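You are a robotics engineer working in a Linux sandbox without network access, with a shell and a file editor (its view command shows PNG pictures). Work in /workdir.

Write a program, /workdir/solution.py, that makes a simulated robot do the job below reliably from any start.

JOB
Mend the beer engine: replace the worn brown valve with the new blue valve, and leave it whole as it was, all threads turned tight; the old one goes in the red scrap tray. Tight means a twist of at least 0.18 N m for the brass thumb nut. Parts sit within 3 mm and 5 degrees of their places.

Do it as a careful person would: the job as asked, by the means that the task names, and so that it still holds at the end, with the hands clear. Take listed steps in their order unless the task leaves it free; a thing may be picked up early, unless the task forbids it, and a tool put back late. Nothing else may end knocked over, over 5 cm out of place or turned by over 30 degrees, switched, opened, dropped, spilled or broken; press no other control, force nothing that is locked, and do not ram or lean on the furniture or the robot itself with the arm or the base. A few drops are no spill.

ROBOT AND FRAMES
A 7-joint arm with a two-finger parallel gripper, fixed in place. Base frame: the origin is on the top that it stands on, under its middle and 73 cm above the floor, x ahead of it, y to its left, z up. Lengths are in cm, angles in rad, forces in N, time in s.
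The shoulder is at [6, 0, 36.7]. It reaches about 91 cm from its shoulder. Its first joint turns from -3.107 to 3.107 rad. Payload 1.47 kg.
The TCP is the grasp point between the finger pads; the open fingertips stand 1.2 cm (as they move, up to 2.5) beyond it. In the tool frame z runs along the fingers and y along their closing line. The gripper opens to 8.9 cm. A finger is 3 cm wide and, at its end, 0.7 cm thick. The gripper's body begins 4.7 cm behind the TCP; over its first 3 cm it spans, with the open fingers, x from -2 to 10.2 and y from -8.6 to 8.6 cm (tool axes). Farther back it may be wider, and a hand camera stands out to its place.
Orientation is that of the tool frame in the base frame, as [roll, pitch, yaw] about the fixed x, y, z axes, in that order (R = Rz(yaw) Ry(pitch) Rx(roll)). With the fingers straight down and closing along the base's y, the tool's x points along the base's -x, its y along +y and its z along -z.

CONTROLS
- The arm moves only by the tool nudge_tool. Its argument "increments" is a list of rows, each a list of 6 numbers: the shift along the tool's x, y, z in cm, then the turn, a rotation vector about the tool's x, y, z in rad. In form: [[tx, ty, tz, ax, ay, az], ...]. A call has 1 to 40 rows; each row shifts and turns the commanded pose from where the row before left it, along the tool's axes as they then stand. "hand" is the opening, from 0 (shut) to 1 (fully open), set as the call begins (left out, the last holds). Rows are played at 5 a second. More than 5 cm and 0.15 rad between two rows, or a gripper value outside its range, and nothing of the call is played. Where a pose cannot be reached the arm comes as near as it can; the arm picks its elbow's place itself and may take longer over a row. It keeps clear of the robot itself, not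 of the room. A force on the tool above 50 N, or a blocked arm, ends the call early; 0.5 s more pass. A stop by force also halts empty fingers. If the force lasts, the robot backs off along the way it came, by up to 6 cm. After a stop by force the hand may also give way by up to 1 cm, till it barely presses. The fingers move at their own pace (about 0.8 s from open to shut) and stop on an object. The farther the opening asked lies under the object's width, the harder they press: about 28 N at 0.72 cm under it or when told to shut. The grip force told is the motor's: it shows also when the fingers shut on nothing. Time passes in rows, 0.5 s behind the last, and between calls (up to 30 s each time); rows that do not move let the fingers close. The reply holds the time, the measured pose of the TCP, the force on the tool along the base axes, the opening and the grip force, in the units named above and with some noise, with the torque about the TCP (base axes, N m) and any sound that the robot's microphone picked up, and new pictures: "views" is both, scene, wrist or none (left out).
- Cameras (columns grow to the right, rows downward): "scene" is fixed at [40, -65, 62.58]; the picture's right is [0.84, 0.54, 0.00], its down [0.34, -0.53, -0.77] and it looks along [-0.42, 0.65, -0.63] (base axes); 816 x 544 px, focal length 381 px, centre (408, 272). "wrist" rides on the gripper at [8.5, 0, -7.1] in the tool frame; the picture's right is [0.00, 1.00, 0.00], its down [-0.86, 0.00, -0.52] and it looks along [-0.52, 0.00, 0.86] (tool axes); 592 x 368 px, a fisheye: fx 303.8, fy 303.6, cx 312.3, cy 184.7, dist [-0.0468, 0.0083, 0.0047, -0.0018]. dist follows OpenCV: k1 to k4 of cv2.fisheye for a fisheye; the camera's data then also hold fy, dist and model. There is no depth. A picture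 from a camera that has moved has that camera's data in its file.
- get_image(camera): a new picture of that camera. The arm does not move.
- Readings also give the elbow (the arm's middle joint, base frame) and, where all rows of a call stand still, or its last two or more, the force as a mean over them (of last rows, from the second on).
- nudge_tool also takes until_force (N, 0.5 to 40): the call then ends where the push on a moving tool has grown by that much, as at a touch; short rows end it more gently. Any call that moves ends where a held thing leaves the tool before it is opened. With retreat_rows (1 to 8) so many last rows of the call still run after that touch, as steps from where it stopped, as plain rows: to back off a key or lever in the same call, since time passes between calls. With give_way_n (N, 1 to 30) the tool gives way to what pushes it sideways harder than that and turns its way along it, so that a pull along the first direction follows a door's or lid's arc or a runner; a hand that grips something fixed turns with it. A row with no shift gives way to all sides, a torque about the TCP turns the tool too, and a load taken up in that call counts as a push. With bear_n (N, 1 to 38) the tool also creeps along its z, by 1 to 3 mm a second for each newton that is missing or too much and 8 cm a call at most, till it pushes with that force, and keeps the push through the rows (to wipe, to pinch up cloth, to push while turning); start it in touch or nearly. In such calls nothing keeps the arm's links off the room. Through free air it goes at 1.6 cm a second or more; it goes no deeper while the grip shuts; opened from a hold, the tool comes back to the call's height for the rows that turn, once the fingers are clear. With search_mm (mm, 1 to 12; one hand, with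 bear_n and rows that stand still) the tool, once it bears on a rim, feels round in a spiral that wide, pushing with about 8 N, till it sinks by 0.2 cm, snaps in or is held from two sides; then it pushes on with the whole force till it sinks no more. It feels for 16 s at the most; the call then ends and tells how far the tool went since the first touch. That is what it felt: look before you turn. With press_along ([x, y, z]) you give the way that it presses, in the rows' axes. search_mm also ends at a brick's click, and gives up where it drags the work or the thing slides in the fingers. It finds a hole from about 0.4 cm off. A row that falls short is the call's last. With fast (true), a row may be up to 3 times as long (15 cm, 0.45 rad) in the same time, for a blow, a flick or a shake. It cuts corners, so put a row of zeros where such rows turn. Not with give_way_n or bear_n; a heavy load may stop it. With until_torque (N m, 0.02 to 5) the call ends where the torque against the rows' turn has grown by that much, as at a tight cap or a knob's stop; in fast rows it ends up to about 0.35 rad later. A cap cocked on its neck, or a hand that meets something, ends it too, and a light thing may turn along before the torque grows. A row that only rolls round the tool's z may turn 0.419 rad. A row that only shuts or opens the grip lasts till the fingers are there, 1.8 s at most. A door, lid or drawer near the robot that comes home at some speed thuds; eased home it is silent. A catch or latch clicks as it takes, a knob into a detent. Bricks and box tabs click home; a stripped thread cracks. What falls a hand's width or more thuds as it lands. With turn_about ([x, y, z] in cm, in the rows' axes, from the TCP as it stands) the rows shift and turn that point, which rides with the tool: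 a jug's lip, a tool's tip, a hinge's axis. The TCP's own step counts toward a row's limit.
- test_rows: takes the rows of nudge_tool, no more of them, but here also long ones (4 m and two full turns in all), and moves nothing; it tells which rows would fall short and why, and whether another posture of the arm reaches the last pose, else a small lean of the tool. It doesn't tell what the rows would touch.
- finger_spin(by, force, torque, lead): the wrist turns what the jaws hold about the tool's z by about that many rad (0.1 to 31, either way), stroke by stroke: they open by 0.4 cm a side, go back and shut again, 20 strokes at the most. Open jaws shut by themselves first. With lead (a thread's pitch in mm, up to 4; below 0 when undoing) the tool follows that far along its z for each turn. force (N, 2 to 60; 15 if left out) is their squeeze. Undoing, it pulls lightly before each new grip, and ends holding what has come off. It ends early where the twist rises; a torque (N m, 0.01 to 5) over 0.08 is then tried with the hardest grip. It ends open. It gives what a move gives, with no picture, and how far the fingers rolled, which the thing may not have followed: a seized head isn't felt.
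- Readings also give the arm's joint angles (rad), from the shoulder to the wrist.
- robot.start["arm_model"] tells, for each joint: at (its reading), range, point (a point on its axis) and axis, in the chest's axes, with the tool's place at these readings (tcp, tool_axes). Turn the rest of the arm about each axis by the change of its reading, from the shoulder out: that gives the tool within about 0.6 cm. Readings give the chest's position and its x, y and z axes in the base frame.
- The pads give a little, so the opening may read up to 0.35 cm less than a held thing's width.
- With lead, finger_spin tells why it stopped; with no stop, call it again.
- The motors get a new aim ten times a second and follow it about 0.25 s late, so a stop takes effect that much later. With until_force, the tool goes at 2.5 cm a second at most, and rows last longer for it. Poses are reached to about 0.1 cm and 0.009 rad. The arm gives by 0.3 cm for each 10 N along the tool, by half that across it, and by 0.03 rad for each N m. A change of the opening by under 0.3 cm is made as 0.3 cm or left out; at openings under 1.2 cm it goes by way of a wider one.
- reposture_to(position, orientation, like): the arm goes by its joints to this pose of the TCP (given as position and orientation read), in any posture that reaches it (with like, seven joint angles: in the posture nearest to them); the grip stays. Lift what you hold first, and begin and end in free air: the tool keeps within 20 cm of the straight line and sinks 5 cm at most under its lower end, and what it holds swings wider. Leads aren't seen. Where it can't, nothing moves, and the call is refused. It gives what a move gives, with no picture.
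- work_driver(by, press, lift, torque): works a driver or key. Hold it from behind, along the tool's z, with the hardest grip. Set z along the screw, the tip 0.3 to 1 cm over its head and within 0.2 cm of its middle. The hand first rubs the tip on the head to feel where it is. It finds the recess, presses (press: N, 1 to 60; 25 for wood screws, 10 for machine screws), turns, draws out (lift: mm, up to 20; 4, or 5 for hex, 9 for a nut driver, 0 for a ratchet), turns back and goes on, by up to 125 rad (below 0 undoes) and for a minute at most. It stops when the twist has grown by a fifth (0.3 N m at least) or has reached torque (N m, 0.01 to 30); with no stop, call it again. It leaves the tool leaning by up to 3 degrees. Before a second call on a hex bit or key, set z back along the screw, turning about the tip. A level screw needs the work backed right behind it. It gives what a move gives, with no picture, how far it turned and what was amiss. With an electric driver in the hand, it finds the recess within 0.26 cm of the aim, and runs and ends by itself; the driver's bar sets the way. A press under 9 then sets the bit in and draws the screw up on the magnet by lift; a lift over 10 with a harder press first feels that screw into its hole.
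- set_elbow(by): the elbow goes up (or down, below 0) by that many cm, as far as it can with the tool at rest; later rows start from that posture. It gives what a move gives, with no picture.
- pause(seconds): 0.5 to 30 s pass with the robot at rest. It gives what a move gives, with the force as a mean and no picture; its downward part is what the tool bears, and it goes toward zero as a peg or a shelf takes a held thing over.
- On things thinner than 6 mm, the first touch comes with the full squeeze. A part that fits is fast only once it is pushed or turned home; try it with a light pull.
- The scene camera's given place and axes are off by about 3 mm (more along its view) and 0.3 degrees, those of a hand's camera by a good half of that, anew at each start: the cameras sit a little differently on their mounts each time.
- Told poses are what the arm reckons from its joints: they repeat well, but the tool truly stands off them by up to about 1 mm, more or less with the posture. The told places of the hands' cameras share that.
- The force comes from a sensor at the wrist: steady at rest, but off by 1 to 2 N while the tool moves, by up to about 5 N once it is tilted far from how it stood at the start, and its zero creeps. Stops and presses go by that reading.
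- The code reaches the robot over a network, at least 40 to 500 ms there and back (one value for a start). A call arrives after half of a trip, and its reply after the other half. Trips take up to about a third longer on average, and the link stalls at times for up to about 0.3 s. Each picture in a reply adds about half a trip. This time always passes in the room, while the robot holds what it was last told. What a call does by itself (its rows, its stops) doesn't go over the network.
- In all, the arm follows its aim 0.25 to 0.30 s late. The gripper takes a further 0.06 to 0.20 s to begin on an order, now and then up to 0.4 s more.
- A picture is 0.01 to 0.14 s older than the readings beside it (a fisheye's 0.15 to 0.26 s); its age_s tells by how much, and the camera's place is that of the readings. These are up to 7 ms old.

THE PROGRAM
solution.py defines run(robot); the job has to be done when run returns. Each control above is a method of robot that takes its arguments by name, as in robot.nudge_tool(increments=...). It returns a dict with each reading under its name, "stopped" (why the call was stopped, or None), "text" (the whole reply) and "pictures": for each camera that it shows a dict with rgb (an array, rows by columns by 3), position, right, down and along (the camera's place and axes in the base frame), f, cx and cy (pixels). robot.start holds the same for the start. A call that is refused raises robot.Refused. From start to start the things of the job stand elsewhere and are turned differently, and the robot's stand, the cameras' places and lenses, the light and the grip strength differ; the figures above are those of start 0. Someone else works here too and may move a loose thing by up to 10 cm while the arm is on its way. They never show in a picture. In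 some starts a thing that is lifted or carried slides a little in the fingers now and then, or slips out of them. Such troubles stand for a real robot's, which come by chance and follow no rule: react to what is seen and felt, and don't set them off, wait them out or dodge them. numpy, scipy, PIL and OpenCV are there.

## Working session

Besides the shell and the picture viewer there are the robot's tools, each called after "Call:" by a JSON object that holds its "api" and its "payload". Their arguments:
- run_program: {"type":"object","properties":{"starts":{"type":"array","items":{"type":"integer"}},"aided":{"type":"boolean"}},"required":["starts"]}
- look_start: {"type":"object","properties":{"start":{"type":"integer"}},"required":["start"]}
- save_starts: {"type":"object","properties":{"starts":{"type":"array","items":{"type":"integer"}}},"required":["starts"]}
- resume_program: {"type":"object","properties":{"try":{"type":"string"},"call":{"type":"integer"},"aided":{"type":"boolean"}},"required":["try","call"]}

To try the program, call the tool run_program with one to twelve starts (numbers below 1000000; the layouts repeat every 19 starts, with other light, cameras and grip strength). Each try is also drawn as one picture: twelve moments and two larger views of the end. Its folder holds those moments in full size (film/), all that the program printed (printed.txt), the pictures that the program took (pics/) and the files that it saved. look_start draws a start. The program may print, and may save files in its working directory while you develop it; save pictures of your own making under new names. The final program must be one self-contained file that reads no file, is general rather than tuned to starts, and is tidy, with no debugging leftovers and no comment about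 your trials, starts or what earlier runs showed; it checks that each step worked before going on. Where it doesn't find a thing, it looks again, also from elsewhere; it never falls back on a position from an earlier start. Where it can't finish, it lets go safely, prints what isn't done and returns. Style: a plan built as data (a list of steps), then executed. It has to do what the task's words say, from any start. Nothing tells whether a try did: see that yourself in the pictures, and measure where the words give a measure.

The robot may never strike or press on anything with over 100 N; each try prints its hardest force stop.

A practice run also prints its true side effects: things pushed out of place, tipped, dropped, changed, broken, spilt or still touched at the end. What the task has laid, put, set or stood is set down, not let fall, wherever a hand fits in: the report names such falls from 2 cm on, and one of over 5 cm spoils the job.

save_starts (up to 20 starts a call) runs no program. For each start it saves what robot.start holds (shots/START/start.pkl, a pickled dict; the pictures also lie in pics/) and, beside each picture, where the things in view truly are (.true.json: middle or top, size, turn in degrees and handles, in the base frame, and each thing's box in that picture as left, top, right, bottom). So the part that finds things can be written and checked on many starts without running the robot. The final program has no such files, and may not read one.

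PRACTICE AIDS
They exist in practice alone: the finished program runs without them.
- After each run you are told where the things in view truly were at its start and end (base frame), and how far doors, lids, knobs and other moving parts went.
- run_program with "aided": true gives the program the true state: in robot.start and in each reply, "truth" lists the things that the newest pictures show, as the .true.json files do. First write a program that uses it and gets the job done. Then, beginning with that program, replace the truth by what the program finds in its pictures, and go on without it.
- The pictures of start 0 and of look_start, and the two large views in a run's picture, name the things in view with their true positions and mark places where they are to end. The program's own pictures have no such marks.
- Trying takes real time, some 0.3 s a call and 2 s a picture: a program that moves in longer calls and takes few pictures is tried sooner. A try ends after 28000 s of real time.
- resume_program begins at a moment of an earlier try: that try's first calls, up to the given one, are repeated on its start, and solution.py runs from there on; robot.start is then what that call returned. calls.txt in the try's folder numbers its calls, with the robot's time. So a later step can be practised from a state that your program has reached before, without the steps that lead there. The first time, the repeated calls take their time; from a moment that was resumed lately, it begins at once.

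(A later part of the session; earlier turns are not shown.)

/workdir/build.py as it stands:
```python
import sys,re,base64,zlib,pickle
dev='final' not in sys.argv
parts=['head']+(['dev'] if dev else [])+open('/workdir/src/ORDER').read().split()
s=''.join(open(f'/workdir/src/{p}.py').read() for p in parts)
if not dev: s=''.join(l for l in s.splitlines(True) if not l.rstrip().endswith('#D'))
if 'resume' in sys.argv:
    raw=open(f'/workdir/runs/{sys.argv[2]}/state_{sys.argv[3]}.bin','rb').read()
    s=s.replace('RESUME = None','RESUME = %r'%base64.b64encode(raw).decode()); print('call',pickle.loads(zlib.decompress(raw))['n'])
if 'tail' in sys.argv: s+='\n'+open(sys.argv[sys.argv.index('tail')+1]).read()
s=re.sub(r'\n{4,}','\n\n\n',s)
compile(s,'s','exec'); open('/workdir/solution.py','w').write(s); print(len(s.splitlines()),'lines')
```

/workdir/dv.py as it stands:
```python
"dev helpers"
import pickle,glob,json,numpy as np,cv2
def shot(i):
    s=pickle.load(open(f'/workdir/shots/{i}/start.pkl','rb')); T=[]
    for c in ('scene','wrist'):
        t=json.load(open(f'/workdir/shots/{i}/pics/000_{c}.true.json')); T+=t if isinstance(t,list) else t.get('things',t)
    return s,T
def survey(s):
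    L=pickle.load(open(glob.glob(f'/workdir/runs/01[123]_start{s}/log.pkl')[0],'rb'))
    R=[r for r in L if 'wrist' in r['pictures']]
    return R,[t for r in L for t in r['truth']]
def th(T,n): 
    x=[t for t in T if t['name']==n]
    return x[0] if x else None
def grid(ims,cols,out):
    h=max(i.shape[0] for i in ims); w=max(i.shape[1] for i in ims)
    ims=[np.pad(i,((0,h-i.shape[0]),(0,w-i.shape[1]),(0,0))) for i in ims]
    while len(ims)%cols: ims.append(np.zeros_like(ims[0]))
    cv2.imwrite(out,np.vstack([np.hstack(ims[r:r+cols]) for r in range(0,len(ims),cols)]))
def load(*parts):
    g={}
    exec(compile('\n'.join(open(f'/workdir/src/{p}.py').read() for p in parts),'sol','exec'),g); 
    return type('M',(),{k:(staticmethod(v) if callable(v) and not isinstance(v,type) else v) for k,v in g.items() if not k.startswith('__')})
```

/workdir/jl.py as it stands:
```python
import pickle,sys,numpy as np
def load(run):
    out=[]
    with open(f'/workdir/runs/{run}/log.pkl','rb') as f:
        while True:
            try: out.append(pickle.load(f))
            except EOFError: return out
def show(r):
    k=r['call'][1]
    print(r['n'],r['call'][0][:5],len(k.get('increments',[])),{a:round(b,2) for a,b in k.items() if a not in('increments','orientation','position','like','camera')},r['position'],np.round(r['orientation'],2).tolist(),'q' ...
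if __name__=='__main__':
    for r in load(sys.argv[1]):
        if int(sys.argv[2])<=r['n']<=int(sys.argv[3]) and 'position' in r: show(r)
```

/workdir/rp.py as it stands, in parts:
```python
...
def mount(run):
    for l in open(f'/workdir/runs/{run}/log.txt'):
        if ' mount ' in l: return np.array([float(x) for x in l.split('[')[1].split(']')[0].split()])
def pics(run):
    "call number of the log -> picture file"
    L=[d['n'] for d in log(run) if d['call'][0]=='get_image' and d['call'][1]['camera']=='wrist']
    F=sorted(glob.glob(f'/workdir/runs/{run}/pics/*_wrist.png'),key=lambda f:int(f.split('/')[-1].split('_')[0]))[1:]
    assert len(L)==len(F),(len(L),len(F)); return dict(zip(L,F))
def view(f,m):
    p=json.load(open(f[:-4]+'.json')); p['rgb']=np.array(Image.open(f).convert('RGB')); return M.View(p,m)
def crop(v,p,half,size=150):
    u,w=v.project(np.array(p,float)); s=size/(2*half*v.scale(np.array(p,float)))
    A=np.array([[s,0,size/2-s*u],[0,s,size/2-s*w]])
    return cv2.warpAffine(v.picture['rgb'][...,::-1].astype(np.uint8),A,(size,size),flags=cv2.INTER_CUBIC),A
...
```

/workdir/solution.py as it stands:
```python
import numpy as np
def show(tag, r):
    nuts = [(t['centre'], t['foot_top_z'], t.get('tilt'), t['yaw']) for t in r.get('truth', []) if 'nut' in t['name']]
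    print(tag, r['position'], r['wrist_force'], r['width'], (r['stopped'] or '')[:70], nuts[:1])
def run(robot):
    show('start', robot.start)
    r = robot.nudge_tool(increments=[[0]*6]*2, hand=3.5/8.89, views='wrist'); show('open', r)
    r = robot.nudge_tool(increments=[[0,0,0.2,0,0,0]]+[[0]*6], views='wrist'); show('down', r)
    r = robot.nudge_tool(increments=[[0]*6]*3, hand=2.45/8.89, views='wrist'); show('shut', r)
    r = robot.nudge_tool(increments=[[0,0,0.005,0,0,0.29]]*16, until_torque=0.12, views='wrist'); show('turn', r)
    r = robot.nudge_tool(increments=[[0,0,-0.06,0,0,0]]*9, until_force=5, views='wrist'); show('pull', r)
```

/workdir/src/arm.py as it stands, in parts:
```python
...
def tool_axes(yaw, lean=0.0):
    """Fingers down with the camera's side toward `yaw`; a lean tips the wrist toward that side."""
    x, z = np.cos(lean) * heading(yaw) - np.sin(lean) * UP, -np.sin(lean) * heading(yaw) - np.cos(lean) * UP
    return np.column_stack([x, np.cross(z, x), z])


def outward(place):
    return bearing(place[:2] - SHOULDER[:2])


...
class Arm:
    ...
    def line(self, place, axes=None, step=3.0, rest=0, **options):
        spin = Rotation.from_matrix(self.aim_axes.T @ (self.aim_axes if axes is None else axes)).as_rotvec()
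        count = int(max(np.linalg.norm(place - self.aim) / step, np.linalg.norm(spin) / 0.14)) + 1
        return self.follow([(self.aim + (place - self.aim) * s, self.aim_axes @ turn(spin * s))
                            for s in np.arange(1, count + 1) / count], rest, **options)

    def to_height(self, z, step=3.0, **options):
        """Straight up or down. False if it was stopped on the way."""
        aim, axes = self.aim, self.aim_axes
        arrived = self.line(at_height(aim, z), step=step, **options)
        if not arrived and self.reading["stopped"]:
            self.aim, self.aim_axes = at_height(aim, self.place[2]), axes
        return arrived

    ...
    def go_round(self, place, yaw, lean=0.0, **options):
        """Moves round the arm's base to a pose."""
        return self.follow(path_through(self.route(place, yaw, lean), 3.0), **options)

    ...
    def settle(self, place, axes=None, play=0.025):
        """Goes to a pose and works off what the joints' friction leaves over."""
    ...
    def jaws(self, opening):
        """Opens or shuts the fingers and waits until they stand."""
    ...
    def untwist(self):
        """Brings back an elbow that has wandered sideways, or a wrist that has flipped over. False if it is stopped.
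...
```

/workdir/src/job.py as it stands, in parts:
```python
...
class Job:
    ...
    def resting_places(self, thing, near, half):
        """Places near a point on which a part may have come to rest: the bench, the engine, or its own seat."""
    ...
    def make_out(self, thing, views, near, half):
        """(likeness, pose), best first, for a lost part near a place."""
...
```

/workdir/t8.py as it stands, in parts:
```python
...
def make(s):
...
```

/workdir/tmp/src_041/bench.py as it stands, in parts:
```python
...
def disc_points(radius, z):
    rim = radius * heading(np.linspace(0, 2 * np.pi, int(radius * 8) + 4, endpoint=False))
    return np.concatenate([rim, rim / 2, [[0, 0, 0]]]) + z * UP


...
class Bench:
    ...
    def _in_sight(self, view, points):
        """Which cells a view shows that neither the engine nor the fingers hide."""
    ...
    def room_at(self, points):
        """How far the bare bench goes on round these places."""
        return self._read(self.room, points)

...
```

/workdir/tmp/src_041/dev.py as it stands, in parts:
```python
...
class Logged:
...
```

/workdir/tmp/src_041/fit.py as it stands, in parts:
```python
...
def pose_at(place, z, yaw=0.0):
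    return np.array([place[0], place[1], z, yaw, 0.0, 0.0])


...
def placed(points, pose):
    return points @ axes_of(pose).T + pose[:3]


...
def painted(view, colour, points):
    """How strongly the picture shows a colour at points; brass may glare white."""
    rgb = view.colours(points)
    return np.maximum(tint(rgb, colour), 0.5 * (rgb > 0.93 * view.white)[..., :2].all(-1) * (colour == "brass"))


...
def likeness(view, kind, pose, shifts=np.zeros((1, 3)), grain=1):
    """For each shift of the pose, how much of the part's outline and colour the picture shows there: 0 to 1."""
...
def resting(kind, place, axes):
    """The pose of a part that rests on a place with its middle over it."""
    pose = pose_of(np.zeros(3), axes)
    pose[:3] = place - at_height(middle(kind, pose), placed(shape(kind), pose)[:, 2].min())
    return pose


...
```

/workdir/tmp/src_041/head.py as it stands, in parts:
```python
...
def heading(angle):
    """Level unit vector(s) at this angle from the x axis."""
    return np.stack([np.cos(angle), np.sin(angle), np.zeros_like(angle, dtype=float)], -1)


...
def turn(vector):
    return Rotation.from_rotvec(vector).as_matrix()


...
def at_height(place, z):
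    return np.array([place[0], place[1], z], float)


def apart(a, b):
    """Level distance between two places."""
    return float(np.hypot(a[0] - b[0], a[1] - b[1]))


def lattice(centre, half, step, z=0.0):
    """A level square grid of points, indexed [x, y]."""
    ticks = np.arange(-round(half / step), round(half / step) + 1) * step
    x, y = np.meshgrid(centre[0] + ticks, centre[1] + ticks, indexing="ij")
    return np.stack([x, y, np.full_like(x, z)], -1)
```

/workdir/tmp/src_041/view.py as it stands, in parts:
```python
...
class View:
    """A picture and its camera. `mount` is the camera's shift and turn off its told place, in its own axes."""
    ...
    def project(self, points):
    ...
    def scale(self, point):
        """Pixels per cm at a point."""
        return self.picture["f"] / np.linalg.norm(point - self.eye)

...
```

```bash
cd /workdir && ls -d runs/*start{5,24,43,62,81,100,119} 2>/dev/null; grep -n -A16 "== 14" runs/033_start43/log.txt | cut -c1-170;  python3 jl.py 048_start62 985 1016 | cut -c1-170
```

```text
runs/012_start5
runs/017_start5
runs/024_start5
runs/029_start24
runs/031_start5
runs/032_start5
runs/033_start43
runs/048_start62
157:632 1079s == 14 run_on near nut
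158-632 1079s grip near nut 0.00 0.21 0.00
159-642 1098s see near nut [34.58 -6.22 0.00 -0.000 0.00 0.00] 0.93 moved [0.22 -0.006] T(-0.18 0.02 z0.0 t0 y63.0)
160-650 1108s see near nut [34.59 -6.25 0.00 -0.000 0.00 0.00] 0.88 moved [0.015 -0.03] T(-0.19 0.05 z0.0 t0 y63.0)
161-657 1115s hold near nut [-0.013 0.00 2.60] -0.00 seen [-0.03 0.020 2.62] w 2.75 H[-0.29 -0.03 2.60]t1
162-657 1115s carry 21 [5.50 8.50 12.33 13.40 15.33 16.40 16.40]
163-662 1127s track near nut slid [-0.11 -0.012 0.06] 0.93 H[0.009 -0.06 2.58]t0
164-671 1140s enter near nut [0.00 0.00] [0.006 -0.08] [25.58 5.67 12.09 2.58 -0.005 0.007] [-0.20 -1.20 -0.90] False T(-0.18 0.03 z12.1 t0 y-148.0)
165-672 1142s rests [25.56 5.69 11.99 2.58 -0.005 0.007] [0.10 0.50 -1.80] T(-0.16 0.01 z12.0 t0 y-148.0)
166-673 1146s on 0 True [2.50 -4.70 -0.80] 0.03 [25.49 5.72 14.61] T(-0.17 -0.06 z11.9 t0 y-51.0)
167-678 1159s on 1 True [-2.90 2.30 3.70] 0.02 [25.60 5.84 14.58] T(-0.17 -0.06 z11.9 t0 y48.0)
168-684 1172s on 2 True [0.20 -1.20 0.20] 0.00 [25.54 5.80 14.54] T(-0.17 -0.06 z11.8 t0 y143.0)
169-685 1174s tug True 0.00 [-0.30 -1.30 0.30]
170-691 1186s on 3 True [-0.30 -1.40 0.10] 0.00 [25.55 5.81 14.41] T(-0.17 -0.06 z11.7 t0 y-120.0)
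171-696 1197s on 4 True [0.00 -1.90 -0.20] 0.00 [25.55 5.79 14.36] T(-0.17 -0.06 z11.6 t0 y-23.0)
172-701 1209s on 5 True [0.60 -1.50 -1.00] 0.02 [25.55 5.75 14.27] T(-0.17 -0.06 z11.6 t0 y76.0)
173-706 1220s on 6 True [0.10 -1.10 -1.00] -0.01 [25.54 5.77 14.21] T(-0.17 -0.06 z11.5 t0 y172.0)
985 nudge 2 {} [25.4, 5.74, 17.42] [3.14, 0.0, 0.0] q [-0.04, -0.82, 0.5, 3.13, 0.49, 0.84, -0.03] F [0.3, -1.8, 1.0] w 3.81 
986 nudge 2 {} [25.37, 5.64, 17.42] [3.14, -0.0, 0.0] q [-0.02, -0.83, 0.47, 3.14, 0.47, 0.83, -0.02] F [0.5, -1.8, 0.6] w 3.81 
987 nudge 2 {} [25.4, 5.72, 17.41] [3.14, -0.0, -0.01] q [-0.02, -0.83, 0.48, 3.13, 0.47, 0.83, -0.0] F [0.5, -1.7, 0.6] w 3.81 
988 nudge 2 {} [25.39, 5.71, 17.39] [-3.14, 0.0, 0.0] q [-0.02, -0.81, 0.47, 3.13, 0.46, 0.83, -0.02] F [0.3, -1.7, 0.8] w 3.81 
990 nudge 1 {} [24.88, 5.7, 17.4] [-3.14, 0.0, 0.0] q [0.01, -0.84, 0.44, 3.14, 0.44, 0.85, 0.01] F [0.4, -1.7, 0.5] w 3.81 
991 nudge 4 {'until_force': 4} [24.84, 5.7, 14.09] [-3.14, 0.0, 0.0] q [0.7, -0.68, -0.69, 3.16, -0.69, 0.67, 0.7] F [0.3, -1.9, 0.7] w 3.81 
992 nudge 2 {} [24.85, 5.71, 14.11] [-3.14, 0.0, 0.0] q [0.69, -0.68, -0.68, 3.16, -0.69, 0.67, 0.7] F [0.3, -1.3, 0.6] w 3.81 
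993 nudge 2 {} [24.91, 5.7, 14.01] [-3.14, 0.0, 0.0] q [0.7, -0.68, -0.7, 3.16, -0.71, 0.67, 0.71] F [0.2, -1.7, 0.6] w 3.81 
994 nudge 2 {} [24.91, 5.62, 14.1] [3.14, -0.0, 0.0] q [0.72, -0.71, -0.74, 3.16, -0.77, 0.69, 0.74] F [0.2, -1.9, 0.7] w 3.81 
995 nudge 2 {} [24.91, 5.71, 14.09] [3.14, -0.0, 0.0] q [0.73, -0.7, -0.74, 3.16, -0.76, 0.69, 0.75] F [0.1, -1.9, 0.4] w 3.81 
997 nudge 2 {} [24.9, 5.71, 14.09] [3.14, -0.0, 0.0] q [0.73, -0.7, -0.74, 3.16, -0.76, 0.69, 0.75] F [0.3, -1.8, 0.6] w 3.81 
998 nudge 2 {} [24.91, 5.7, 14.08] [-3.14, 0.01, -0.01] q [0.74, -0.7, -0.75, 3.15, -0.75, 0.69, 0.75] F [0.4, -2.1, 0.5] w 3.81 
999 nudge 2 {} [24.91, 5.63, 14.09] [3.14, -0.0, 0.0] q [0.72, -0.71, -0.74, 3.16, -0.76, 0.69, 0.74] F [0.3, -1.8, 0.7] w 3.81 
1000 nudge 2 {} [24.92, 5.71, 14.08] [3.14, -0.0, 0.0] q [0.73, -0.7, -0.74, 3.16, -0.76, 0.69, 0.75] F [0.4, -2.2, 0.9] w 3.81 
1001 nudge 2 {} [24.84, 5.61, 14.06] [-3.14, 0.0, 0.0] q [0.73, -0.7, -0.75, 3.16, -0.76, 0.7, 0.74] F [0.2, -1.8, 0.7] w 3.81 
1002 nudge 1 {'hand': 0.39} [24.84, 5.61, 14.05] [-3.14, 0.0, 0.0] q [0.73, -0.7, -0.75, 3.16, -0.76, 0.7, 0.74] F [0.3, -1.6, 0.8] w 3.49 
1003 nudge 7 {} [24.82, 5.63, 14.06] [3.14, -0.0, 2.6] q [1.02, -0.99, -1.16, 3.11, -1.14, 1.0, -1.61] F [0.6, -1.8, 0.6] w 3.49 
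1004 nudge 2 {} [24.84, 5.62, 14.07] [3.14, -0.0, 2.59] q [1.02, -0.98, -1.16, 3.11, -1.14, 0.99, -1.61] F [0.3, -2.1, 0.5] w 3.49 
1005 nudge 2 {} [24.86, 5.72, 14.09] [3.14, -0.0, 2.59] q [1.03, -0.98, -1.16, 3.11, -1.14, 0.99, -1.6] F [0.2, -2.0, 0.5] w 3.49 
1006 nudge 1 {} [24.85, 5.73, 14.09] [3.14, -0.0, 2.59] q [1.03, -0.98, -1.16, 3.11, -1.14, 0.99, -1.6] F [0.6, -2.1, 0.5] w 3.49 
1007 nudge 1 {} [24.85, 5.73, 14.09] [3.14, -0.0, 2.59] q [1.03, -0.98, -1.16, 3.11, -1.14, 0.99, -1.6] F [0.4, -1.9, 0.4] w 3.49 
1008 nudge 1 {} [24.85, 5.73, 14.09] [3.14, -0.0, 2.59] q [1.03, -0.98, -1.16, 3.11, -1.14, 0.99, -1.6] F [0.3, -2.0, 0.4] w 3.49 
1009 nudge 1 {} [24.85, 5.73, 14.09] [3.14, -0.0, 2.59] q [1.03, -0.98, -1.16, 3.11, -1.14, 0.99, -1.6] F [0.3, -2.1, 0.5] w 3.49 
1010 nudge 1 {} [24.85, 5.73, 14.09] [3.14, -0.0, 2.59] q [1.03, -0.98, -1.16, 3.11, -1.14, 0.99, -1.6] F [0.4, -1.9, 0.5] w 3.49 
1011 nudge 1 {'hand': 0.0} [24.96, 5.95, 14.12] [-3.14, 0.0, 2.59] q [1.05, -0.97, -1.16, 3.1, -1.14, 0.98, -1.59] F [4.3, 6.5, 0.6] w 2.75 
1012 nudge 40 {'until_torque': 0.12} [25.58, 5.58, 14.11] [-3.14, -0.01, -0.55] q [0.67, -0.65, -0.66, 3.15, -0.69, 0.64, 1.24] F [16.7, -6.8, -4.4] w 2.69 
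1013 nudge 4 {'until_torque': 0.12} [25.53, 5.53, 14.1] [-3.14, -0.01, -0.86] q [0.68, -0.65, -0.66, 3.15, -0.69, 0.64, 1.56] F [15.5, -10.5, -3.3] w 2.69 
1014 nudge 2 {} [25.53, 5.53, 14.11] [-3.14, -0.01, -0.89] q [0.67, -0.65, -0.66, 3.15, -0.68, 0.64, 1.59] F [16.0, -10.8, -3.8] w 2.69 
1015 nudge 2 {} [25.5, 5.55, 14.11] [-3.14, -0.01, -0.94] q [0.66, -0.65, -0.64, 3.15, -0.67, 0.64, 1.63] F [13.8, -10.5, -1.6] w 2.69 
1016 nudge 2 {} [25.49, 5.54, 14.11] [-3.14, -0.01, -0.98] q [0.68, -0.65, -0.66, 3.15, -0.69, 0.64, 1.68] F [14.1, -9.1, -2.2] w 2.69 
```

```bash
cd /workdir && cat src/bench.py | sed -n 1,137p; tail -22 runs/048_start67/log.txt | cut -c1-170
```

```text
# ---------------------------------------------------------------- the bench

def box_points(x0, x1, y0, y1, z, step=0.8):
    """Points over a level rectangle."""
    x, y = np.meshgrid(*(np.linspace(a, b, int((b - a) / step) + 2) for a, b in ((x0, x1), (y0, y1))))
    return np.stack([x.ravel(), y.ravel(), np.full(x.size, z)], 1)


def disc_points(radius, z):
    rim = radius * heading(np.linspace(0, 2 * np.pi, int(radius * 8) + 4, endpoint=False))
    return np.concatenate([rim, rim / 2, [[0, 0, 0]]]) + z * UP


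@cache
def shape(kind):
    """Points all over a thing, in its own axes."""
    points = [disc_points(radius, z) for radius, low, high in kind.body
              for z in np.linspace(low, high, int((high - low) / 2) + 2)]
    if kind is TRAY:
        x, y, z = kind.slab
        top = box_points(-x, x, -y, y, z, 0.4)
        points.append(top[(np.abs(top[:, 0]) > x - 0.5) | (np.abs(top[:, 1]) > y - 0.5)])
    elif kind.slab:
        x, y, z = kind.slab
        points += [box_points(-x, x, -y, y, z), box_points(-x, x, -y, y, 0, 6.0)]
    return np.concatenate(points)


class Bench:
    """The engine's fixed frame, the leaflet and the bare bench round them, from a set of views."""
    CELL = 0.33
    HALF = 45.0

    def __init__(self, frame, views):
        self.frame = frame
        self.cells = lattice([0, 0], self.HALF, self.CELL)
        points = placed(self.cells, frame)
        logs = [np.log(blur(view.colours(points), 1.2) + 0.02) for view in views]
        open_views = [self._in_sight(view, points) for view in views]
        self.leaflet = self._find_leaflet(logs, open_views)
        bare = self._find_bare(logs, open_views, points)
        top = bare | self.behind_leaflet(self.cells) | (np.abs(self.cells[..., :2]) - BASE[:2] < 2.5).all(-1)
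        top = ndimage.binary_fill_holes(ndimage.binary_closing(top, iterations=4))
        self.room, self.inland = (ndimage.distance_transform_edt(np.pad(area, 1))[1:-1, 1:-1] * self.CELL
                                  for area in (bare, top))
        self.fixtures = np.concatenate([placed(self._engine_points(), frame), placed(self._leaflet_points(), frame),
                                        box_points(*STAND, 1.2), disc_points(4.0, 30.0) + MAST])

    def _in_sight(self, view, points):
        """Which cells a view shows that neither the engine nor the fingers hide."""
        hidden = np.zeros(view.rgb.shape[:2], np.uint8)
        hidden[int(view.picture["cy"] + 0.12 * view.picture["f"]):] = 1
        for x, y, z in ((10.3, 6.3, 0.5), (6.5, 3.3, NUT_TOP), (1.0, 1.0, 14.7)):
            block = np.concatenate([box_points(-x, x, -y, y, level, 2.0) for level in (0, z)])
            hull = cv2.convexHull(view.project(placed(block, self.frame)).round().astype(np.int32))
            cv2.fillConvexPoly(hidden, hull, 1)
        pixels = view.project(points)
        return view.inside(pixels, 8) & (sample(hidden, pixels) == 0)

    def _find_leaflet(self, logs, open_views):
        """The leaflet's foot, where the bench gives way to something pale: (side, middle x, y at x = 0, slope)."""
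        steps, counts = 0, 0
        for log, seen in zip(logs, open_views):
            both = np.roll(seen, 3, 1) & np.roll(seen, -3, 1)
            steps = steps + both * np.clip(np.roll(log[..., 2], -3, 1) - np.roll(log[..., 2], 3, 1), -0.5, 0.5)
            counts = counts + both
        steps, x = steps / np.maximum(counts, 1), self.cells[:, 0, 0]
        best, leaflet = 0.08, None
        for side in (1, -1):
            for slope in np.arange(-0.3, 0.301, 0.02):
                for y in np.arange(7.0, 22.0, self.CELL):
                    columns = np.round((side * y + slope * x - x[0]) / self.CELL).astype(int)
                    along = ndimage.uniform_filter1d(side * steps[np.arange(len(x)), columns],
                                                     int(LEAFLET_WIDTH / self.CELL), mode="constant")
                    if along.max() > best:
                        best, leaflet = along.max(), (side, x[along.argmax()], side * y, slope)
        return leaflet

    def behind_leaflet(self, local):
        """Whether places in the engine's frame lie beyond the line of the leaflet's foot."""
        if self.leaflet is None:
            return np.zeros(local.shape[:-1], bool)
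        side, _, y, slope = self.leaflet
        return side * (local[..., 1] - y - slope * local[..., 0]) > -0.5

    def _find_bare(self, logs, open_views, points):
        """Cells that some view shows as plain and of the bench's own colour."""
        beyond = (np.abs(self.cells[..., :2]) - BASE[:2]).max(-1)
        near, bare = (beyond > 0.7) & (beyond < 5) & ~self.behind_leaflet(self.cells), False
        hues = [log - log.mean(-1, keepdims=True) for log in logs]
        own = np.median(np.concatenate([hue[near & seen] for hue, seen in zip(hues, open_views)]), 0)
        for log, hue, seen in zip(logs, hues, open_views):
            rough = np.hypot(*np.gradient(log.mean(-1), self.CELL))
            bare = bare | (seen & (np.linalg.norm(hue - own, axis=-1) < 0.17) & (rough < 0.25))
        on_stand = (points[..., 0] < STAND[1] + 2) & (points[..., 1] > STAND[2] - 2) & (points[..., 1] < STAND[3] + 2)
        bare &= (beyond > 0.3) & ~self.behind_leaflet(self.cells) & ~on_stand
        patches, _ = ndimage.label(ndimage.binary_opening(bare, iterations=2))
        return np.isin(patches, np.unique(patches[near])) & (patches > 0)

    @staticmethod
    def _engine_points():
        x, y, z = BASE
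        return np.concatenate([box_points(-x, x, -y, y, z), box_points(-6, 6, -3.1, 3.1, BLOCK_TOP),
                               box_points(-0.5, 0.5, -6.3, 6.3, 1.9), disc_points(2.3, 2.9),
                               *(disc_points(0.3, ROD_TOP) + [side * ROD_X, 0, 0] for side in (1, -1))])

    def _leaflet_points(self):
        if self.leaflet is None:
            return np.zeros((0, 3))
        side, centre, y, slope = self.leaflet
        x, back, _ = box_points(centre - LEAFLET_WIDTH / 2 - 4, centre + LEAFLET_WIDTH / 2 + 4, 0, 13, 0).T
        return np.stack([x, y + slope * x + side * back, back / np.tan(LEAFLET_LEAN) + 0.3], 1)

    def local(self, points):
        return (points - at_height(self.frame, 0)) @ axes_of(self.frame)

    def ground(self, points):
        """The height of the bench, or of the engine's base, under these places."""
        return BASE[2] * (np.abs(self.local(points)[..., :2]) < np.subtract(BASE[:2], 0.3)).all(-1)

    def mark(self, place):
        """Notes that something stands at a place that was taken to be free."""
        self.fixtures = np.concatenate([self.fixtures, disc_points(1.0, 3.0) + at_height(place, 0)])

    def _read(self, chart, points):
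        cells = (self.local(points)[..., :2] - self.cells[0, 0, :2]) / self.CELL
        return ndimage.map_coordinates(chart, np.moveaxis(cells, -1, 0), order=1)

    def room_at(self, points):
        """How far the bare bench goes on round these places."""
        return self._read(self.room, points)

    def edge_from(self, points):
        """How far these places are from where a thing might fall off the bench."""
        return self._read(self.inland, points)

136 254s stroke 3 -0.02 [45.18 -10.84 14.34] 2.76 T(0.03 0.05 z11.7 t0 y109.0)
140 263s stroke 4 -0.01 [45.16 -10.87 14.39] 2.73 T(0.03 0.05 z11.8 t0 y13.0)
144 273s stroke 5 -0.02 [45.18 -10.86 14.46] 2.73 T(0.03 0.05 z11.8 t0 y-83.0)
148 282s stroke 6 -0.02 [45.15 -10.82 14.59] 2.76 T(0.03 0.05 z11.9 t0 y-179.0)
152 292s stroke 7 -0.02 [45.12 -10.83 14.60] 2.79 T(0.03 0.05 z12.0 t0 y85.0)
153 293s tug True 0.00 [-2.60 1.20 0.40]
158 304s stroke 8 0.00 [45.18 -10.90 14.69] 2.76 T(0.03 0.05 z12.0 t0 y-13.0)
159 307s tug False 0.47 [-0.10 0.28 -0.38]
160 307s hold far nut [0.04 0.00 2.63] -0.00 seen [-0.04 0.016 2.70] w 2.76 H[0.07 0.08 2.66]t0
163 309s track far nut slid [-0.002 -0.05 -0.005] 0.73 H[0.006 0.005 2.62]t0
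163 309s park far nut [-12.60 10.50 0.00] 0.52 3 0.80
163 309s carry 30 [14.80 14.80 13.40 12.30 10.47 7.47 3.50 2.40 2.00 2.00]
166 319s !! heard: thud
167 321s DROP far nut 5 29 [49.52 -9.32 13.67 2.03 0.002 0.005] [6.64 4.19 13.67]
169 328s TROUBLE the far nut slipped out of the fingers
198 378s TROUBLE the far nut is not to be found
227 451s TROUBLE the far nut is not to be found
256 525s TROUBLE the far nut is not to be found
285 597s guess far nut 0.38 [48.35 1.22 2.04 -0.42 0.67 1.22] T(0.91 -0.56 z0.0 t0 y-122.0)
298 639s checked ((0.13 [49.68 -0.07 2.00 -2.51 0.87 -1.36])) T(0.86 0.77 z0.0 t0 y-122.0)
298 639s TROUBLE the far nut is not to be found
298 639s GIVE UP the far nut is not to be found
```

```bash
cd /workdir && grep -n -A30 "DROP new" runs/048_start65/log.txt | cut -c1-170 | head -40; grep -E "frame|leaflet|DROP" runs/048_start67/log.txt | cut -c1-250; ls runs/048_start67/film runs/048_start67/pics | head -30
```

```text
138:622 1095s DROP new valve 10 31 [27.04 35.82 4.69 0.79 -0.000 -0.000] [9.44 5.59 4.69]
139-624 1102s TROUBLE the new valve slipped out of the fingers
140-649 1145s guess new valve 0.65 [24.70 42.39 1.06 -0.97 1.51 0.29] T(-0.03 -0.31 z-0.2 t90 y14.0)
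141-662 1168s checked ((0.70 [25.14 39.72 1.30 1.93 -1.58 -0.29])) T(-0.03 -0.00 z-0.2 t90 y14.0)
142-662 1168s grip new valve inf -1.12 0.00
143-662 1168s TROUBLE there is no room to grip the new valve
144-662 1168s grip new valve inf -1.12 0.00
145-662 1168s TROUBLE there is no room to grip the new valve
146-662 1168s grip new valve inf -1.12 0.00
147-662 1168s TROUBLE there is no room to grip the new valve
148-662 1168s grip new valve inf -1.12 0.00
149-662 1168s TROUBLE there is no room to grip the new valve
150-662 1168s GIVE UP there is no room to grip the new valve
23 44s mount [0.005 0.15 -0.10 -0.004 0.001 0.001] frame [41.86 -7.59 0.00 -0.79 0.00 0.00]
25 48s leaflet (-1 3.96 -13.60 0.00) ((new valve [30.57 -9.67 0.00 0.00 0.00 0.00]) (tray [26.49 5.80 0.00 -0.50 0.00 0.00]))
167 321s DROP far nut 5 29 [49.52 -9.32 13.67 2.03 0.002 0.005] [6.64 4.19 13.67]
runs/048_start67/film:
00_0s.png
01_30s.png
02_59s.png
03_83s.png
04_109s.png
05_143s.png
06_198s.png
07_249s.png
08_309s.png
09_400s.png
10_500s.png
11_643s.png

runs/048_start67/pics:
000_scene.json
000_scene.png
000_wrist.json
000_wrist.png
002_wrist.json
002_wrist.png
005_wrist.json
005_wrist.png
007_wrist.json
007_wrist.png
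010_wrist.json
010_wrist.png
012_wrist.json
012_wrist.png
015_wrist.json
```

View /workdir/runs/048_start67/film/09_400s.png

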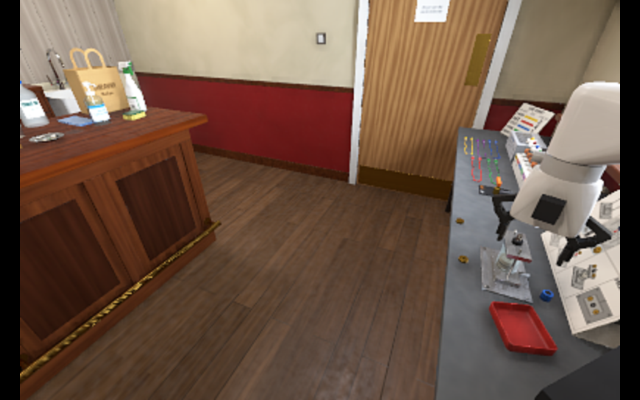

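```bash
cd /workdir && python3 - <<'E'
from jl import load
for run in ('048_start67','048_start65'):
    L=load(run); last=None
    for r in L:
        if r.get('truth'):
            s=[(t['name'][:12],t['centre'],t.get('tilt')) for t in r['truth'] if ('nut' in t['name'] and run[-1]=='7') or (run[-1]=='5' and t['name'] in('blue valve','piston','clear barrel','top plate'))]
            if s!=last and r['n']>(165 if run[-1]=='7' else 620): print(run,r['n'],s); last=s
E
grep -E "frame|leaflet" runs/048_start65/log.txt | cut -c1-250; sed -n 262,283p src/job.py
```

```text
048_start67 166 [('brass thumb ', [66.7, -14.7, 0.8], 180), ('brass thumb ', [49.9, 0.3, 0.8], 0)]
048_start65 621 [('blue valve', [24.9, 40.9, 1.2], 90), ('clear barrel', [34.8, 19.3, 4.0], 0), ('piston', [29.5, 41.2, 5.8], 0), ('top plate', [45.6, 32.5, 1.2], 0)]
23 46s mount [0.25 0.21 -0.06 -0.002 -0.004 -0.003] frame [24.28 25.20 0.00 0.78 0.00 0.00]
25 49s leaflet (1 1.32 13.27 -0.04) ((new valve [36.27 34.52 0.00 0.00 0.00 0.00]) (tray [41.67 47.39 0.00 0.78 0.00 0.00]))
        for ahead, swing in ((4, 0.0), (0, 1.7), (0, -1.7), (18, 0.0), (-12, 0.0), (18, 1.7), (-12, -1.7)):
            place = placed(np.array([x + ahead, np.clip(y, -6, 6), 27.0]), self.frame)
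            reach = apart(place, SHOULDER)
            place += heading(outward(place)) * (np.clip(reach, 25, 62) - reach)
            yield place, outward(place) + swing

    def seek(self, thing, near, half, views=()):
        """Finds a coloured thing that stands on the bench: in the views at hand, else in new ones from all round."""
        def best_of(some):
            return max(((pose, score) for view in some for pose, score in sightings(view, thing.kind, near, half)
                        if not self.bench.behind_leaflet(self.bench.local(pose[:3]))),
                       key=lambda sighting: sighting[1], default=(None, 0.0))

        thing.pose, thing.last, (pose, score) = None, near, best_of(views)
        for viewpoint in self.viewpoints(near):
            if score > 0.62:
                break
            pose, score = max((pose, score), best_of([self.view_from(*viewpoint)]), key=lambda sighting: sighting[1])
        note('seek', thing.name, pose, score)  #D
        if score < 0.52:
            raise Trouble(f"the {thing.name} is not to be seen standing on the bench")
        thing.pose = pose
```

```bash
cd /workdir && cat rp.py; echo ----; cat t19.py; echo ----; sed -n '/^def fallen_poses/,$p' src/fit.py; sed -n '/^def painted/,/^def /p' src/view.py src/fit.py; ls runs/048_start67/pics | grep png | tr '\n' ' '
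```

```text
"pictures of a run as Views"
from dv import *
import os,zlib
from PIL import Image
os.chdir('/workdir/tmp')
M=load('head','dev','parts','view','fit','bench','arm','job')
np.set_printoptions(precision=2,suppress=True,linewidth=200)
def log(run):
    f=open(f'/workdir/runs/{run}/log.pkl','rb'); L=[]
    while True:
        try: L.append(pickle.load(f))
        except EOFError: return L
def mount(run):
    for l in open(f'/workdir/runs/{run}/log.txt'):
        if ' mount ' in l: return np.array([float(x) for x in l.split('[')[1].split(']')[0].split()])
def pics(run):
    "call number of the log -> picture file"
    L=[d['n'] for d in log(run) if d['call'][0]=='get_image' and d['call'][1]['camera']=='wrist']
    F=sorted(glob.glob(f'/workdir/runs/{run}/pics/*_wrist.png'),key=lambda f:int(f.split('/')[-1].split('_')[0]))[1:]
    assert len(L)==len(F),(len(L),len(F)); return dict(zip(L,F))
def view(f,m):
    p=json.load(open(f[:-4]+'.json')); p['rgb']=np.array(Image.open(f).convert('RGB')); return M.View(p,m)
def crop(v,p,half,size=150):
    u,w=v.project(np.array(p,float)); s=size/(2*half*v.scale(np.array(p,float)))
    A=np.array([[s,0,size/2-s*u],[0,s,size/2-s*w]])
    return cv2.warpAffine(v.picture['rgb'][...,::-1].astype(np.uint8),A,(size,size),flags=cv2.INTER_CUBIC),A
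def overlay(v,kind,pose,half,size=250,green=False):
    im,A=crop(v.greenness if green else v,M.middle(kind,pose),half,size); im=im.copy()
    pts,_=M.outline(kind.whole,pose,v.eye)
    for q in v.project(M.placed(pts,pose))[::2]: cv2.circle(im,tuple(int(x) for x in A@[*q,1]),0,(0,0,255),-1)
    return im
----
from rp import *
import t8,t10,sys,time
def case(run,n,name,tc,half=1.5,k=3):
    s=int(run.split('start')[1]); P=pics(run); m=mount(run); J,_=t8.make(s%19); g=t8.M
    V=[view(P[i],m) for i in P if i<=n][-k:]
    for x in g.STACK[:g.STACK.index(name)] if name in g.STACK else g.STACK: J.things[x].pose=None
    th=J.things[name]; th.pose=None; tc=np.array(tc); t0=time.time()
    F=J.make_out(th,V,tc+[.3,-.2,0],half); kd=th.kind
    def d(f): return '%.2f e%.1f t%3.0f z%.1f'%(f[0],np.linalg.norm(g.middle(kd,f[1])-tc),t10.tilt(f[1]),f[1][2])
    other=[f for f in F if g.axes_of(f[1])[:,2]@g.axes_of(F[0][1])[:,2]<0.97]
    print(run,name,d(F[0]),'| alt',d(other[0]) if other else '-','%.0fs'%(time.time()-t0))
    return J,V,F
if __name__=='__main__':
    L=[l.split() for l in open('/workdir/runs/031_start1/log.txt') if 'guess barrel' in l or 'checked' in l]
    n=int([l for l in L if l[2]=='guess'][0][0]); print([' '.join(l[:5]) for l in L][2:8])
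    case('031_start1',n,'barrel',[15.8,34.1,4.7],14)
    case('031_start5',249,'piston',[41.3,7.1,6.6],14); case('031_start5',260,'piston',[41.3,7.1,6.6])
    case('031_start13',734,'near nut',[16.9,37.2,.8]); case('031_start12',191,'far nut',[14.6,-17.7,.8])
----
def fallen_poses(views, kind, places, credit):
    """Likely (likeness, pose) of a part that has come to rest in some way on one of the places."""
    def agreed(pose, *args):
        return [0.25, 0.4, 0.35] @ np.sort([likeness(view, kind.whole, pose, *args) for view in views], 0)[-3:]

    guesses, centre = [], places.mean(0)
    for pose in (resting(kind, centre, axes) for axes in attitudes(kind)):
        scores = np.concatenate([agreed(pose, some - centre, 2) for some in batches(places)])
        for _ in range(4):
            best = scores.argmax()
            guess = pose + np.r_[places[best] - centre, 0, 0, 0]
            guesses.append((scores[best] * credit(guess), guess))
            scores[np.linalg.norm(places - places[best], axis=1) < 1.5] = -1
    poses = [refine(views, kind.whole, pose, [1, 1, 1, 0.3 * bool(kind.slab), 0.3, 0.3], (7, 5, 4, 3, 2, 1.5))
             for _, pose in sorted(guesses, key=lambda guess: -guess[0])[:40]]
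    return [(float(agreed(pose)[0]) * credit(pose), pose) for pose in poses]


def calibrate(close, far, nuts):
    """From views of the two nuts on the engine: the camera's mount and the nuts' places."""
    marks = []
    for view, noise in [(view, 0.3) for view in close] + [(view, 0.8) for view in far]:
        for which, nut in enumerate(nuts):
            pose, score = locate(view, NUT, pose_at(nut, NUT.home), 0.9)
            if score > 0.35:
                marks.append((view, noise, which, view.project(at_height(pose, NUT_TOP))))
    if len(marks) < 8:
        raise Trouble("the nuts cannot be made out from enough sides")

    def misses(x):
        for view in close + far:
            view.remount(x[:6])
        pixels = [(view.project(at_height(x[6 + 2 * which:], x[10])) - pixel) / noise
                  for view, noise, which, pixel in marks]
        return np.r_[np.ravel(pixels), x[:3] / 0.3, x[3:6] / 0.005, (x[10] - NUT_TOP) / 0.03,
                     (apart(x[6:8], x[8:10]) - 2 * ROD_X) / 0.01]

    guess = np.r_[np.zeros(6), nuts[0][:2], nuts[1][:2], NUT_TOP]
    fit = least_squares(misses, guess, x_scale=[1, 1, 1, 0.02, 0.02, 0.02, 1, 1, 1, 1, 1], loss="soft_l1").x
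    note('calib', len(marks), np.sqrt(np.mean(misses(fit) ** 2)), fit[10])  #D
    misses(fit)
    return fit[:6], (fit[6:8], fit[8:10])

def painted(view, colour, points):
    """How strongly the picture shows a colour at points; brass may glare white."""
    rgb = view.colours(points)
    return np.maximum(tint(rgb, colour), 0.5 * (rgb > 0.93 * view.white)[..., :2].all(-1) * (colour == "brass"))


def patch_likeness(view, kind, pose, shifts, grain):
000_scene.png 000_wrist.png 002_wrist.png 005_wrist.png 007_wrist.png 010_wrist.png 012_wrist.png 015_wrist.png 017_wrist.png 020_wrist.png 023_wrist.png 026_wrist.png 028_wrist.png 031_wrist.png 045_wrist.png 054_wrist.png 113_wrist.png 116_wrist.png 122_wrist.png 135_wrist.png 140_wrist.png 192_wrist.png 196_wrist.png 208_wrist.png 211_wrist.png 216_wrist.png 221_wrist.png 225_wrist.png 229_wrist.png 234_wrist.png 240_wrist.png 245_wrist.png 249_wrist.png 253_wrist.png 257_wrist.png 260_wrist.png 266_wrist.png 272_wrist.png 277_wrist.png 280_wrist.png 285_wrist.png 289_wrist.png 292_wrist.png 297_wrist.png 303_wrist.png 308_wrist.png 311_wrist.png 316_wrist.png 320_wrist.png 323_wrist.png 328_wrist.png 334_wrist.png 338_wrist.png 342_wrist.png 
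```

```bash
cd /workdir && cat t8.py | head -40; cat > t30.py <<'E'
from rp import *
import t8,time
run='048_start67'; P=pics(run); m=mount(run); J,_=t8.make(67%19); g=t8.M
V=[view(P[i],m) for i in P if 169<i<=198]; print(len(V),J.frame)
tc=np.array([66.7,-14.7,0.8])
pose=g.resting(g.NUT,np.array([66.7,-14.7,0.0]),g.turn([np.pi,0,0]))
print(pose)
for v in V:
    print(v.eye,'px',v.project(tc),'scale %.1f'%v.scale(tc),'like',g.likeness(v,g.NUT.whole,pose),'paint',g.painted(v,'brass',g.disc_points(0.7,1.0)+[66.7,-14.7,0.3]).mean())
cv2.imwrite('/workdir/tmp/x.png',np.hstack([crop(v,tc,4,180)[0] for v in V]))
th=J.things['far nut']; th.pose=None; J.things['near nut'].pose=g.pose_at(np.array([49.9,.3]),0)
t0=time.time(); F=J.make_out(th,V,np.array([49.5,-9.3,13]),30); print(time.time()-t0)
for s,p in F[:6]: print('%.2f'%s,p)
pl=J.resting_places(th,np.array([49.5,-9.3,13]),30); print(len(pl),np.linalg.norm(pl[:,:2]-tc[:2],axis=1).min())
E
python3 t30.py
```

```text
from dv import *
import time,os,sys
os.chdir('/workdir/tmp')
M=load('head','dev','parts','view','fit','bench','arm','job')
np.set_printoptions(precision=1,suppress=True,linewidth=200)
from scipy.spatial.transform import Rotation
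class R0:
    start=shot(0)[0]
    test_rows=staticmethod(lambda **k:{'text':'every row is in reach'})
def make(s):
    R,T=survey(s); t=th(T,'top plate'); e=M.heading(np.radians(t['yaw']))*4.6; c=np.array(t['centre'])
    J=M.Job(R0); J.set_frame(c+e,c-e); fr=J.frame
    V=[M.View(r['pictures']['wrist']) for r in R[0:6]]
    J.bench=B=M.Bench(fr,V)
    J.things={name: M.Thing(name, kind, M.pose_at(J.homes.get(name, fr), kind.home, fr[3])) for name, kind in (("near nut", M.NUT), ("far nut", M.NUT), ("top plate", M.PLATE), ("piston", M.PISTON),("barrel", M.BARREL), ("old valve", M.OLD_VALVE))}
    for n,k,tn in (('new valve',M.NEW_VALVE,'blue valve'),('tray',M.TRAY,'red scrap tray')):
        x=th(T,tn); J.things[n]=M.Thing(n,k,M.pose_at(x['centre'],0,np.radians(x['yaw'])))
    return J,V
def put(J,place,yaw,lean,w):
    a=J.arm; a.aim,a.aim_axes=place,M.tool_axes(yaw,lean)
    a.reading=dict(position=place,orientation=Rotation.from_matrix(a.aim_axes).as_euler('xyz'),width=w,grasp_force=20,**{'joint angles':[0]*6+[-M.wrap(yaw-M.outward(place))]})
if __name__=='__main__':
  ims=[]
  for s in map(int,sys.argv[1:]):
    J,V=make(s); B=J.bench; fr=J.frame; paths=[]
    def follow(path,rest=0,**k):
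        paths[-1]+=path; J.arm.aim,J.arm.aim_axes=path[-1]; return True
    J.arm.follow=follow
    def go(x,frm,yaw0,to,z,yaw1,l0=0,l1=0):
        p=M.grip_place(x.kind,frm,yaw0,l0); put(J,p,yaw0,l0,x.kind.width)
        J.hold=M.Hold(x,(frm[:3]-p)@J.arm.aim_axes,l0,0.0); x.pose=None
        if to is None: to=J.choose_parking(x,l0); yaw1=to[3]
        paths.append([(p,0)]); t0=time.time()
        J.carry(J.tool_for(to,z,M.tool_axes(yaw1,l1)),yaw1,l1); x.pose=to
        print(s,x.name,'%.1fs'%(time.time()-t0),np.array([q[2] for q,_ in paths[-1][::2]])-J.hold.foot[2])
    for n in M.STACK:
        x=J.things[n]; go(x,M.pose_at(x.pose,x.kind.free),fr[3],None,2,0)
    x=J.things['old valve']; x.pose=None; to,l=J.choose_tray_spot(); go(x,M.pose_at(fr,3.6),fr[3]+.24,to,2.4,to[3],0,l)
    x=J.things['new valve']; y,l=J.choose_grip(x)
    if l: go(x,x.pose,y,None,2,0,l,l); y,l=J.choose_grip(x)
7 [41.9 -7.5  0.  -0.8  0.   0. ]
[ 66.7 -14.7   1.5   0.    3.1   0. ]
[48.5  3.3 34.2] px [477.3 -85.4] scale 7.2 like [0.] paint 0.0
[34.7 13.6 34.2] px [440.5 264. ] scale 5.6 like [0.] paint 0.0
[37.6 -2.9 34.3] px [ 90.2 -37.4] scale 6.6 like [0.] paint 0.0
[58.4 -8.6 34.2] px [356.6 -55.9] scale 8.7 like [0.] paint 0.0
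[36.  18.4 34.2] px [599.5  21.3] scale 5.4 like [0.] paint 0.0
[50.2  1.2 34.3] px [443.3 152.7] scale 7.5 like [0.7] paint 0.9249395320290014
[32.2  6.3 34.2] px [ 136.3 -165.2] scale 5.8 like [0.] paint 0.0
6.399023532867432
0.39 [ 23.7 -23.2   2.1  -2.8   0.2  -0.7]
0.39 [47.6  1.8  0.9 -0.7  0.6  0.9]
0.33 [47.2  1.2  1.2 -0.   0.2  1.1]
0.30 [ 20.1 -15.8   0.4   1.4  -0.5  -0. ]
0.28 [49.1  0.3  2.2  2.1 -1.7 -1. ]
0.28 [49.7  0.8  2.2  2.5 -0.6 -1.6]
49103 0.11180339887498948
```

```bash
cd /workdir && sed -n '/^class View/,/^def /p' src/view.py | head -70; cat > t31.py <<'E'
from rp import *
import t8,copy
g=t8.M
R,T=survey(0); base=R[0]['pictures']['wrist']
def cam(place,yaw):
    ax=g.tool_axes(yaw); p=dict(base); p['position']=place+ax@[8.5,0,-7.1]; p['right']=ax@[0,1,0]; p['down']=ax@[-.856,0,-.517]; p['along']=ax@[-.517,0,.856]
    return g.View(p)
SETS={'old':((4,0),(0,1.7),(0,-1.7),(18,0),(-12,0),(18,1.7),(-12,-1.7)),
 'a':((4,0),(0,1.7),(0,-1.7),(20,0),(12,2.4),(12,-2.4),(20,1.7),(20,-1.7),(-12,0),(-12,1.7),(-12,-1.7)),
 'b':((4,0),(0,1.7),(0,-1.7),(20,0),(14,2.5),(14,-2.5),(4,2.5),(4,-2.5),(-12,0),(-12,1.2),(-12,-1.2)),
 'c':((4,0),(0,1.7),(0,-1.7),(20,0),(16,2.1),(16,-2.1),(6,2.6),(6,-2.6),(-12,0)),
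 'd':((4,0),(0,1.7),(0,-1.7),(20,0),(16,2.1),(16,-2.1),(6,2.6),(6,-2.6),(-12,0),(-8,1.0),(-8,-1.0))}
res={k:[] for k in SETS}
for s in range(19):
    J,V=t8.make(s); B=J.bench
    pl=g.placed(g.lattice([0,0],40,2.0).reshape(-1,3),J.frame); r=np.linalg.norm(pl-g.SHOULDER,axis=1)
    pl=pl[(B.room_at(pl)>0.5)&(r>20)&(r<70)]
    for lx,ly in ((0,0),(-8,-6),(8,6),(12,-6)):
        near=g.placed(np.array([lx,ly,0.]),J.frame); q=pl[np.linalg.norm(pl-near,axis=1)<30]
        for k,S in SETS.items():
            n=0
            for ahead,sw in S:
                p=g.placed(np.array([lx+ahead,ly,27.]),J.frame); re=g.apart(p,g.SHOULDER); p+=g.heading(g.outward(p))*(np.clip(re,25,62)-re)
                v=cam(p,g.outward(p)+sw); px=v.project(q)
                n=n+(B._in_sight(v,q)&(np.linalg.norm(q-v.eye,axis=1)<55))
            res[k].append([(n>=3).mean(),(n>=2).mean()])
for k in SETS: print(k,np.round(np.mean(res[k],0),3).tolist(),np.round(np.min(res[k],0),3).tolist())
E
python3 t31.py
```

```text
class View:
    """A picture and its camera. `mount` is the camera's shift and turn off its told place, in its own axes."""

    def __init__(self, picture, mount=None):
        self.picture = picture
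        self.rgb = picture["rgb"].astype(np.float32) / 255
        self.remount(np.zeros(6) if mount is None else mount)
        self.soft, self._edges = blur(self.rgb, 0.6), {}
        self.white = np.maximum(self.rgb.max((0, 1)), 0.8)

    def remount(self, mount):
        told = np.array([self.picture[name] for name in ("right", "down", "along")], float)
        self.mount = mount
        self.eye = np.array(self.picture["position"], float) + mount[:3] @ told
        self.axes = turn(mount[3:]).T @ told

    def project(self, points):
        lens = self.picture
        x, y, z = np.moveaxis((points - self.eye) @ self.axes.T, -1, 0)
        if "dist" in lens:
            off = np.maximum(np.hypot(x, y), 1e-9)
            angle = np.minimum(np.arctan2(off, z), 1.4)
            scale = angle * np.polyval([*lens["dist"][::-1], 1.0], angle * angle) / off
        else:
            scale = 1 / np.maximum(z, 1e-3)
        return np.stack([lens["cx"] + lens["f"] * x * scale,
                         lens["cy"] + lens.get("fy", lens["f"]) * y * scale], -1)

    def inside(self, pixels, border=3):
        rows, columns = self.rgb.shape[:2]
        u, v = pixels[..., 0], pixels[..., 1]
        shown = (u > border) & (u < columns - 1 - border) & (v > border) & (v < rows - 1 - border)
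        if "dist" in self.picture:
            shown &= np.hypot(u - self.picture["cx"], v - self.picture["cy"]) < 0.95 * self.picture["f"]
        return shown

    def colours(self, points):
        return sample(self.rgb, self.project(points))

    def scale(self, point):
        """Pixels per cm at a point."""
        return self.picture["f"] / np.linalg.norm(point - self.eye)

    @cached_property
    def greenness(self):
        """The same view in grey, bright where it is greener than usual."""
        r, g, b = np.moveaxis(np.log(blur(self.rgb, 1.6) + 0.02), -1, 0)
        green = g - (r + b) / 2
        grey = 255 * np.clip(0.3 + 6 * (green - np.median(green)), 0.1, 0.7)
        return View({**self.picture, "rgb": np.dstack([grey] * 3)}, self.mount)

    def edges(self, grain):
        """For each pixel the edge's direction, as a doubled angle, with a length that levels off at 1."""
        if grain not in self._edges:
            soft = blur(np.sqrt(self.rgb + 0.01), grain)
            gx, gy = (cv2.Sobel(soft, cv2.CV_32F, dx, 1 - dx) / 8 for dx in (1, 0))
            xx, yy, xy = (gx * gx).mean(-1), (gy * gy).mean(-1), (gx * gy).mean(-1)
            floor = max((0.006 / grain) ** 2, 4 * float(np.median(xx + yy)))
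            self._edges[grain] = np.stack([xx - yy, 2 * xy], -1) / (xx + yy + floor)[..., None]
        return self._edges[grain]


def engine_guesses(views, centre, half, count=3):
old [0.852, 0.945] [0.703, 0.846]
a [0.945, 0.971] [0.855, 0.916]
b [0.945, 0.974] [0.862, 0.917]
c [0.923, 0.961] [0.81, 0.889]
d [0.947, 0.981] [0.868, 0.918]
```

```bash
cd /workdir && cat > exp/x300.py <<'E'
def run(robot):
    robot = Logged(robot); arm = Arm(robot)
    def show(tag): print(tag, np.round(arm.place, 2).tolist(), 'lean %.2f' % arm.lean, np.round(arm.reading['joint angles'], 2).tolist(), 'elbow', arm.reading['elbow'], 'reach' in arm.reading['text'], arm.reading['stopped'])
    def put(place, axes, like):
        arm.reading = robot.reposture_to(position=list(place), orientation=Rotation.from_matrix(axes).as_euler('xyz').tolist(), like=like)
        arm.aim, arm.aim_axes = np.array(place, float), axes
    arm.jaws(2.8)
    # flipped wrist
    arm.go_round(np.array([20, -36, 38.]), -1.57)
    try:
        put((20, -36, 36), tool_axes(-1.57), [-1.3, 0.2, 0.0, 1.9, 3.0, -1.1, -2.88]); show('flipped')
        arm.line(np.array([20, -36, 30.]), tool_axes(-1.57, 0.65)); show('leaned')
        print(arm.to_height(45)); show('rise')
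        print(arm.line(at_height(arm.aim, 45), tool_axes(arm.yaw), 1.5)); show('unlean')
        print(arm.untwist()); show('untwisted')
    except robot.Refused as e: print('refused', e)
    for swing, side in ((0.0, 1), (0.0, -1), (-0.28, 1), (2.3, 1)):
        p = np.array([25.35, 5.7, 0]); yaw = outward(p) + swing
        arm.go_round(np.array([36, 0, 30.]), 0.0); arm.untwist()
        arm.go_round(at_height(SHOULDER + 30 * heading(outward(p) + 0.4 * side), 21), yaw)
        arm.go_round(at_height(p, 19), yaw); show('over %s %s' % (swing, side))
        arm.to_height(15.7, 1.0, until_force=4); arm.settle(at_height(p, 15.7), tool_axes(yaw)); show('  above')
        arm.to_height(14.88, 0.1, until_force=4); show('  entered')
        arm.to_height(14.3, 0.1, until_force=4); show('  further')
        if arm.place[2] > 14.45:
            arm.reading = robot.set_elbow(by=-1); show('  elbow')
            arm.aim = at_height(p, arm.place[2]); arm.to_height(14.3, 0.1, until_force=4); show('  again')
        arm.to_height(30)
E
python3 build.py tail exp/x300.py
```

```text
2073 lines
```

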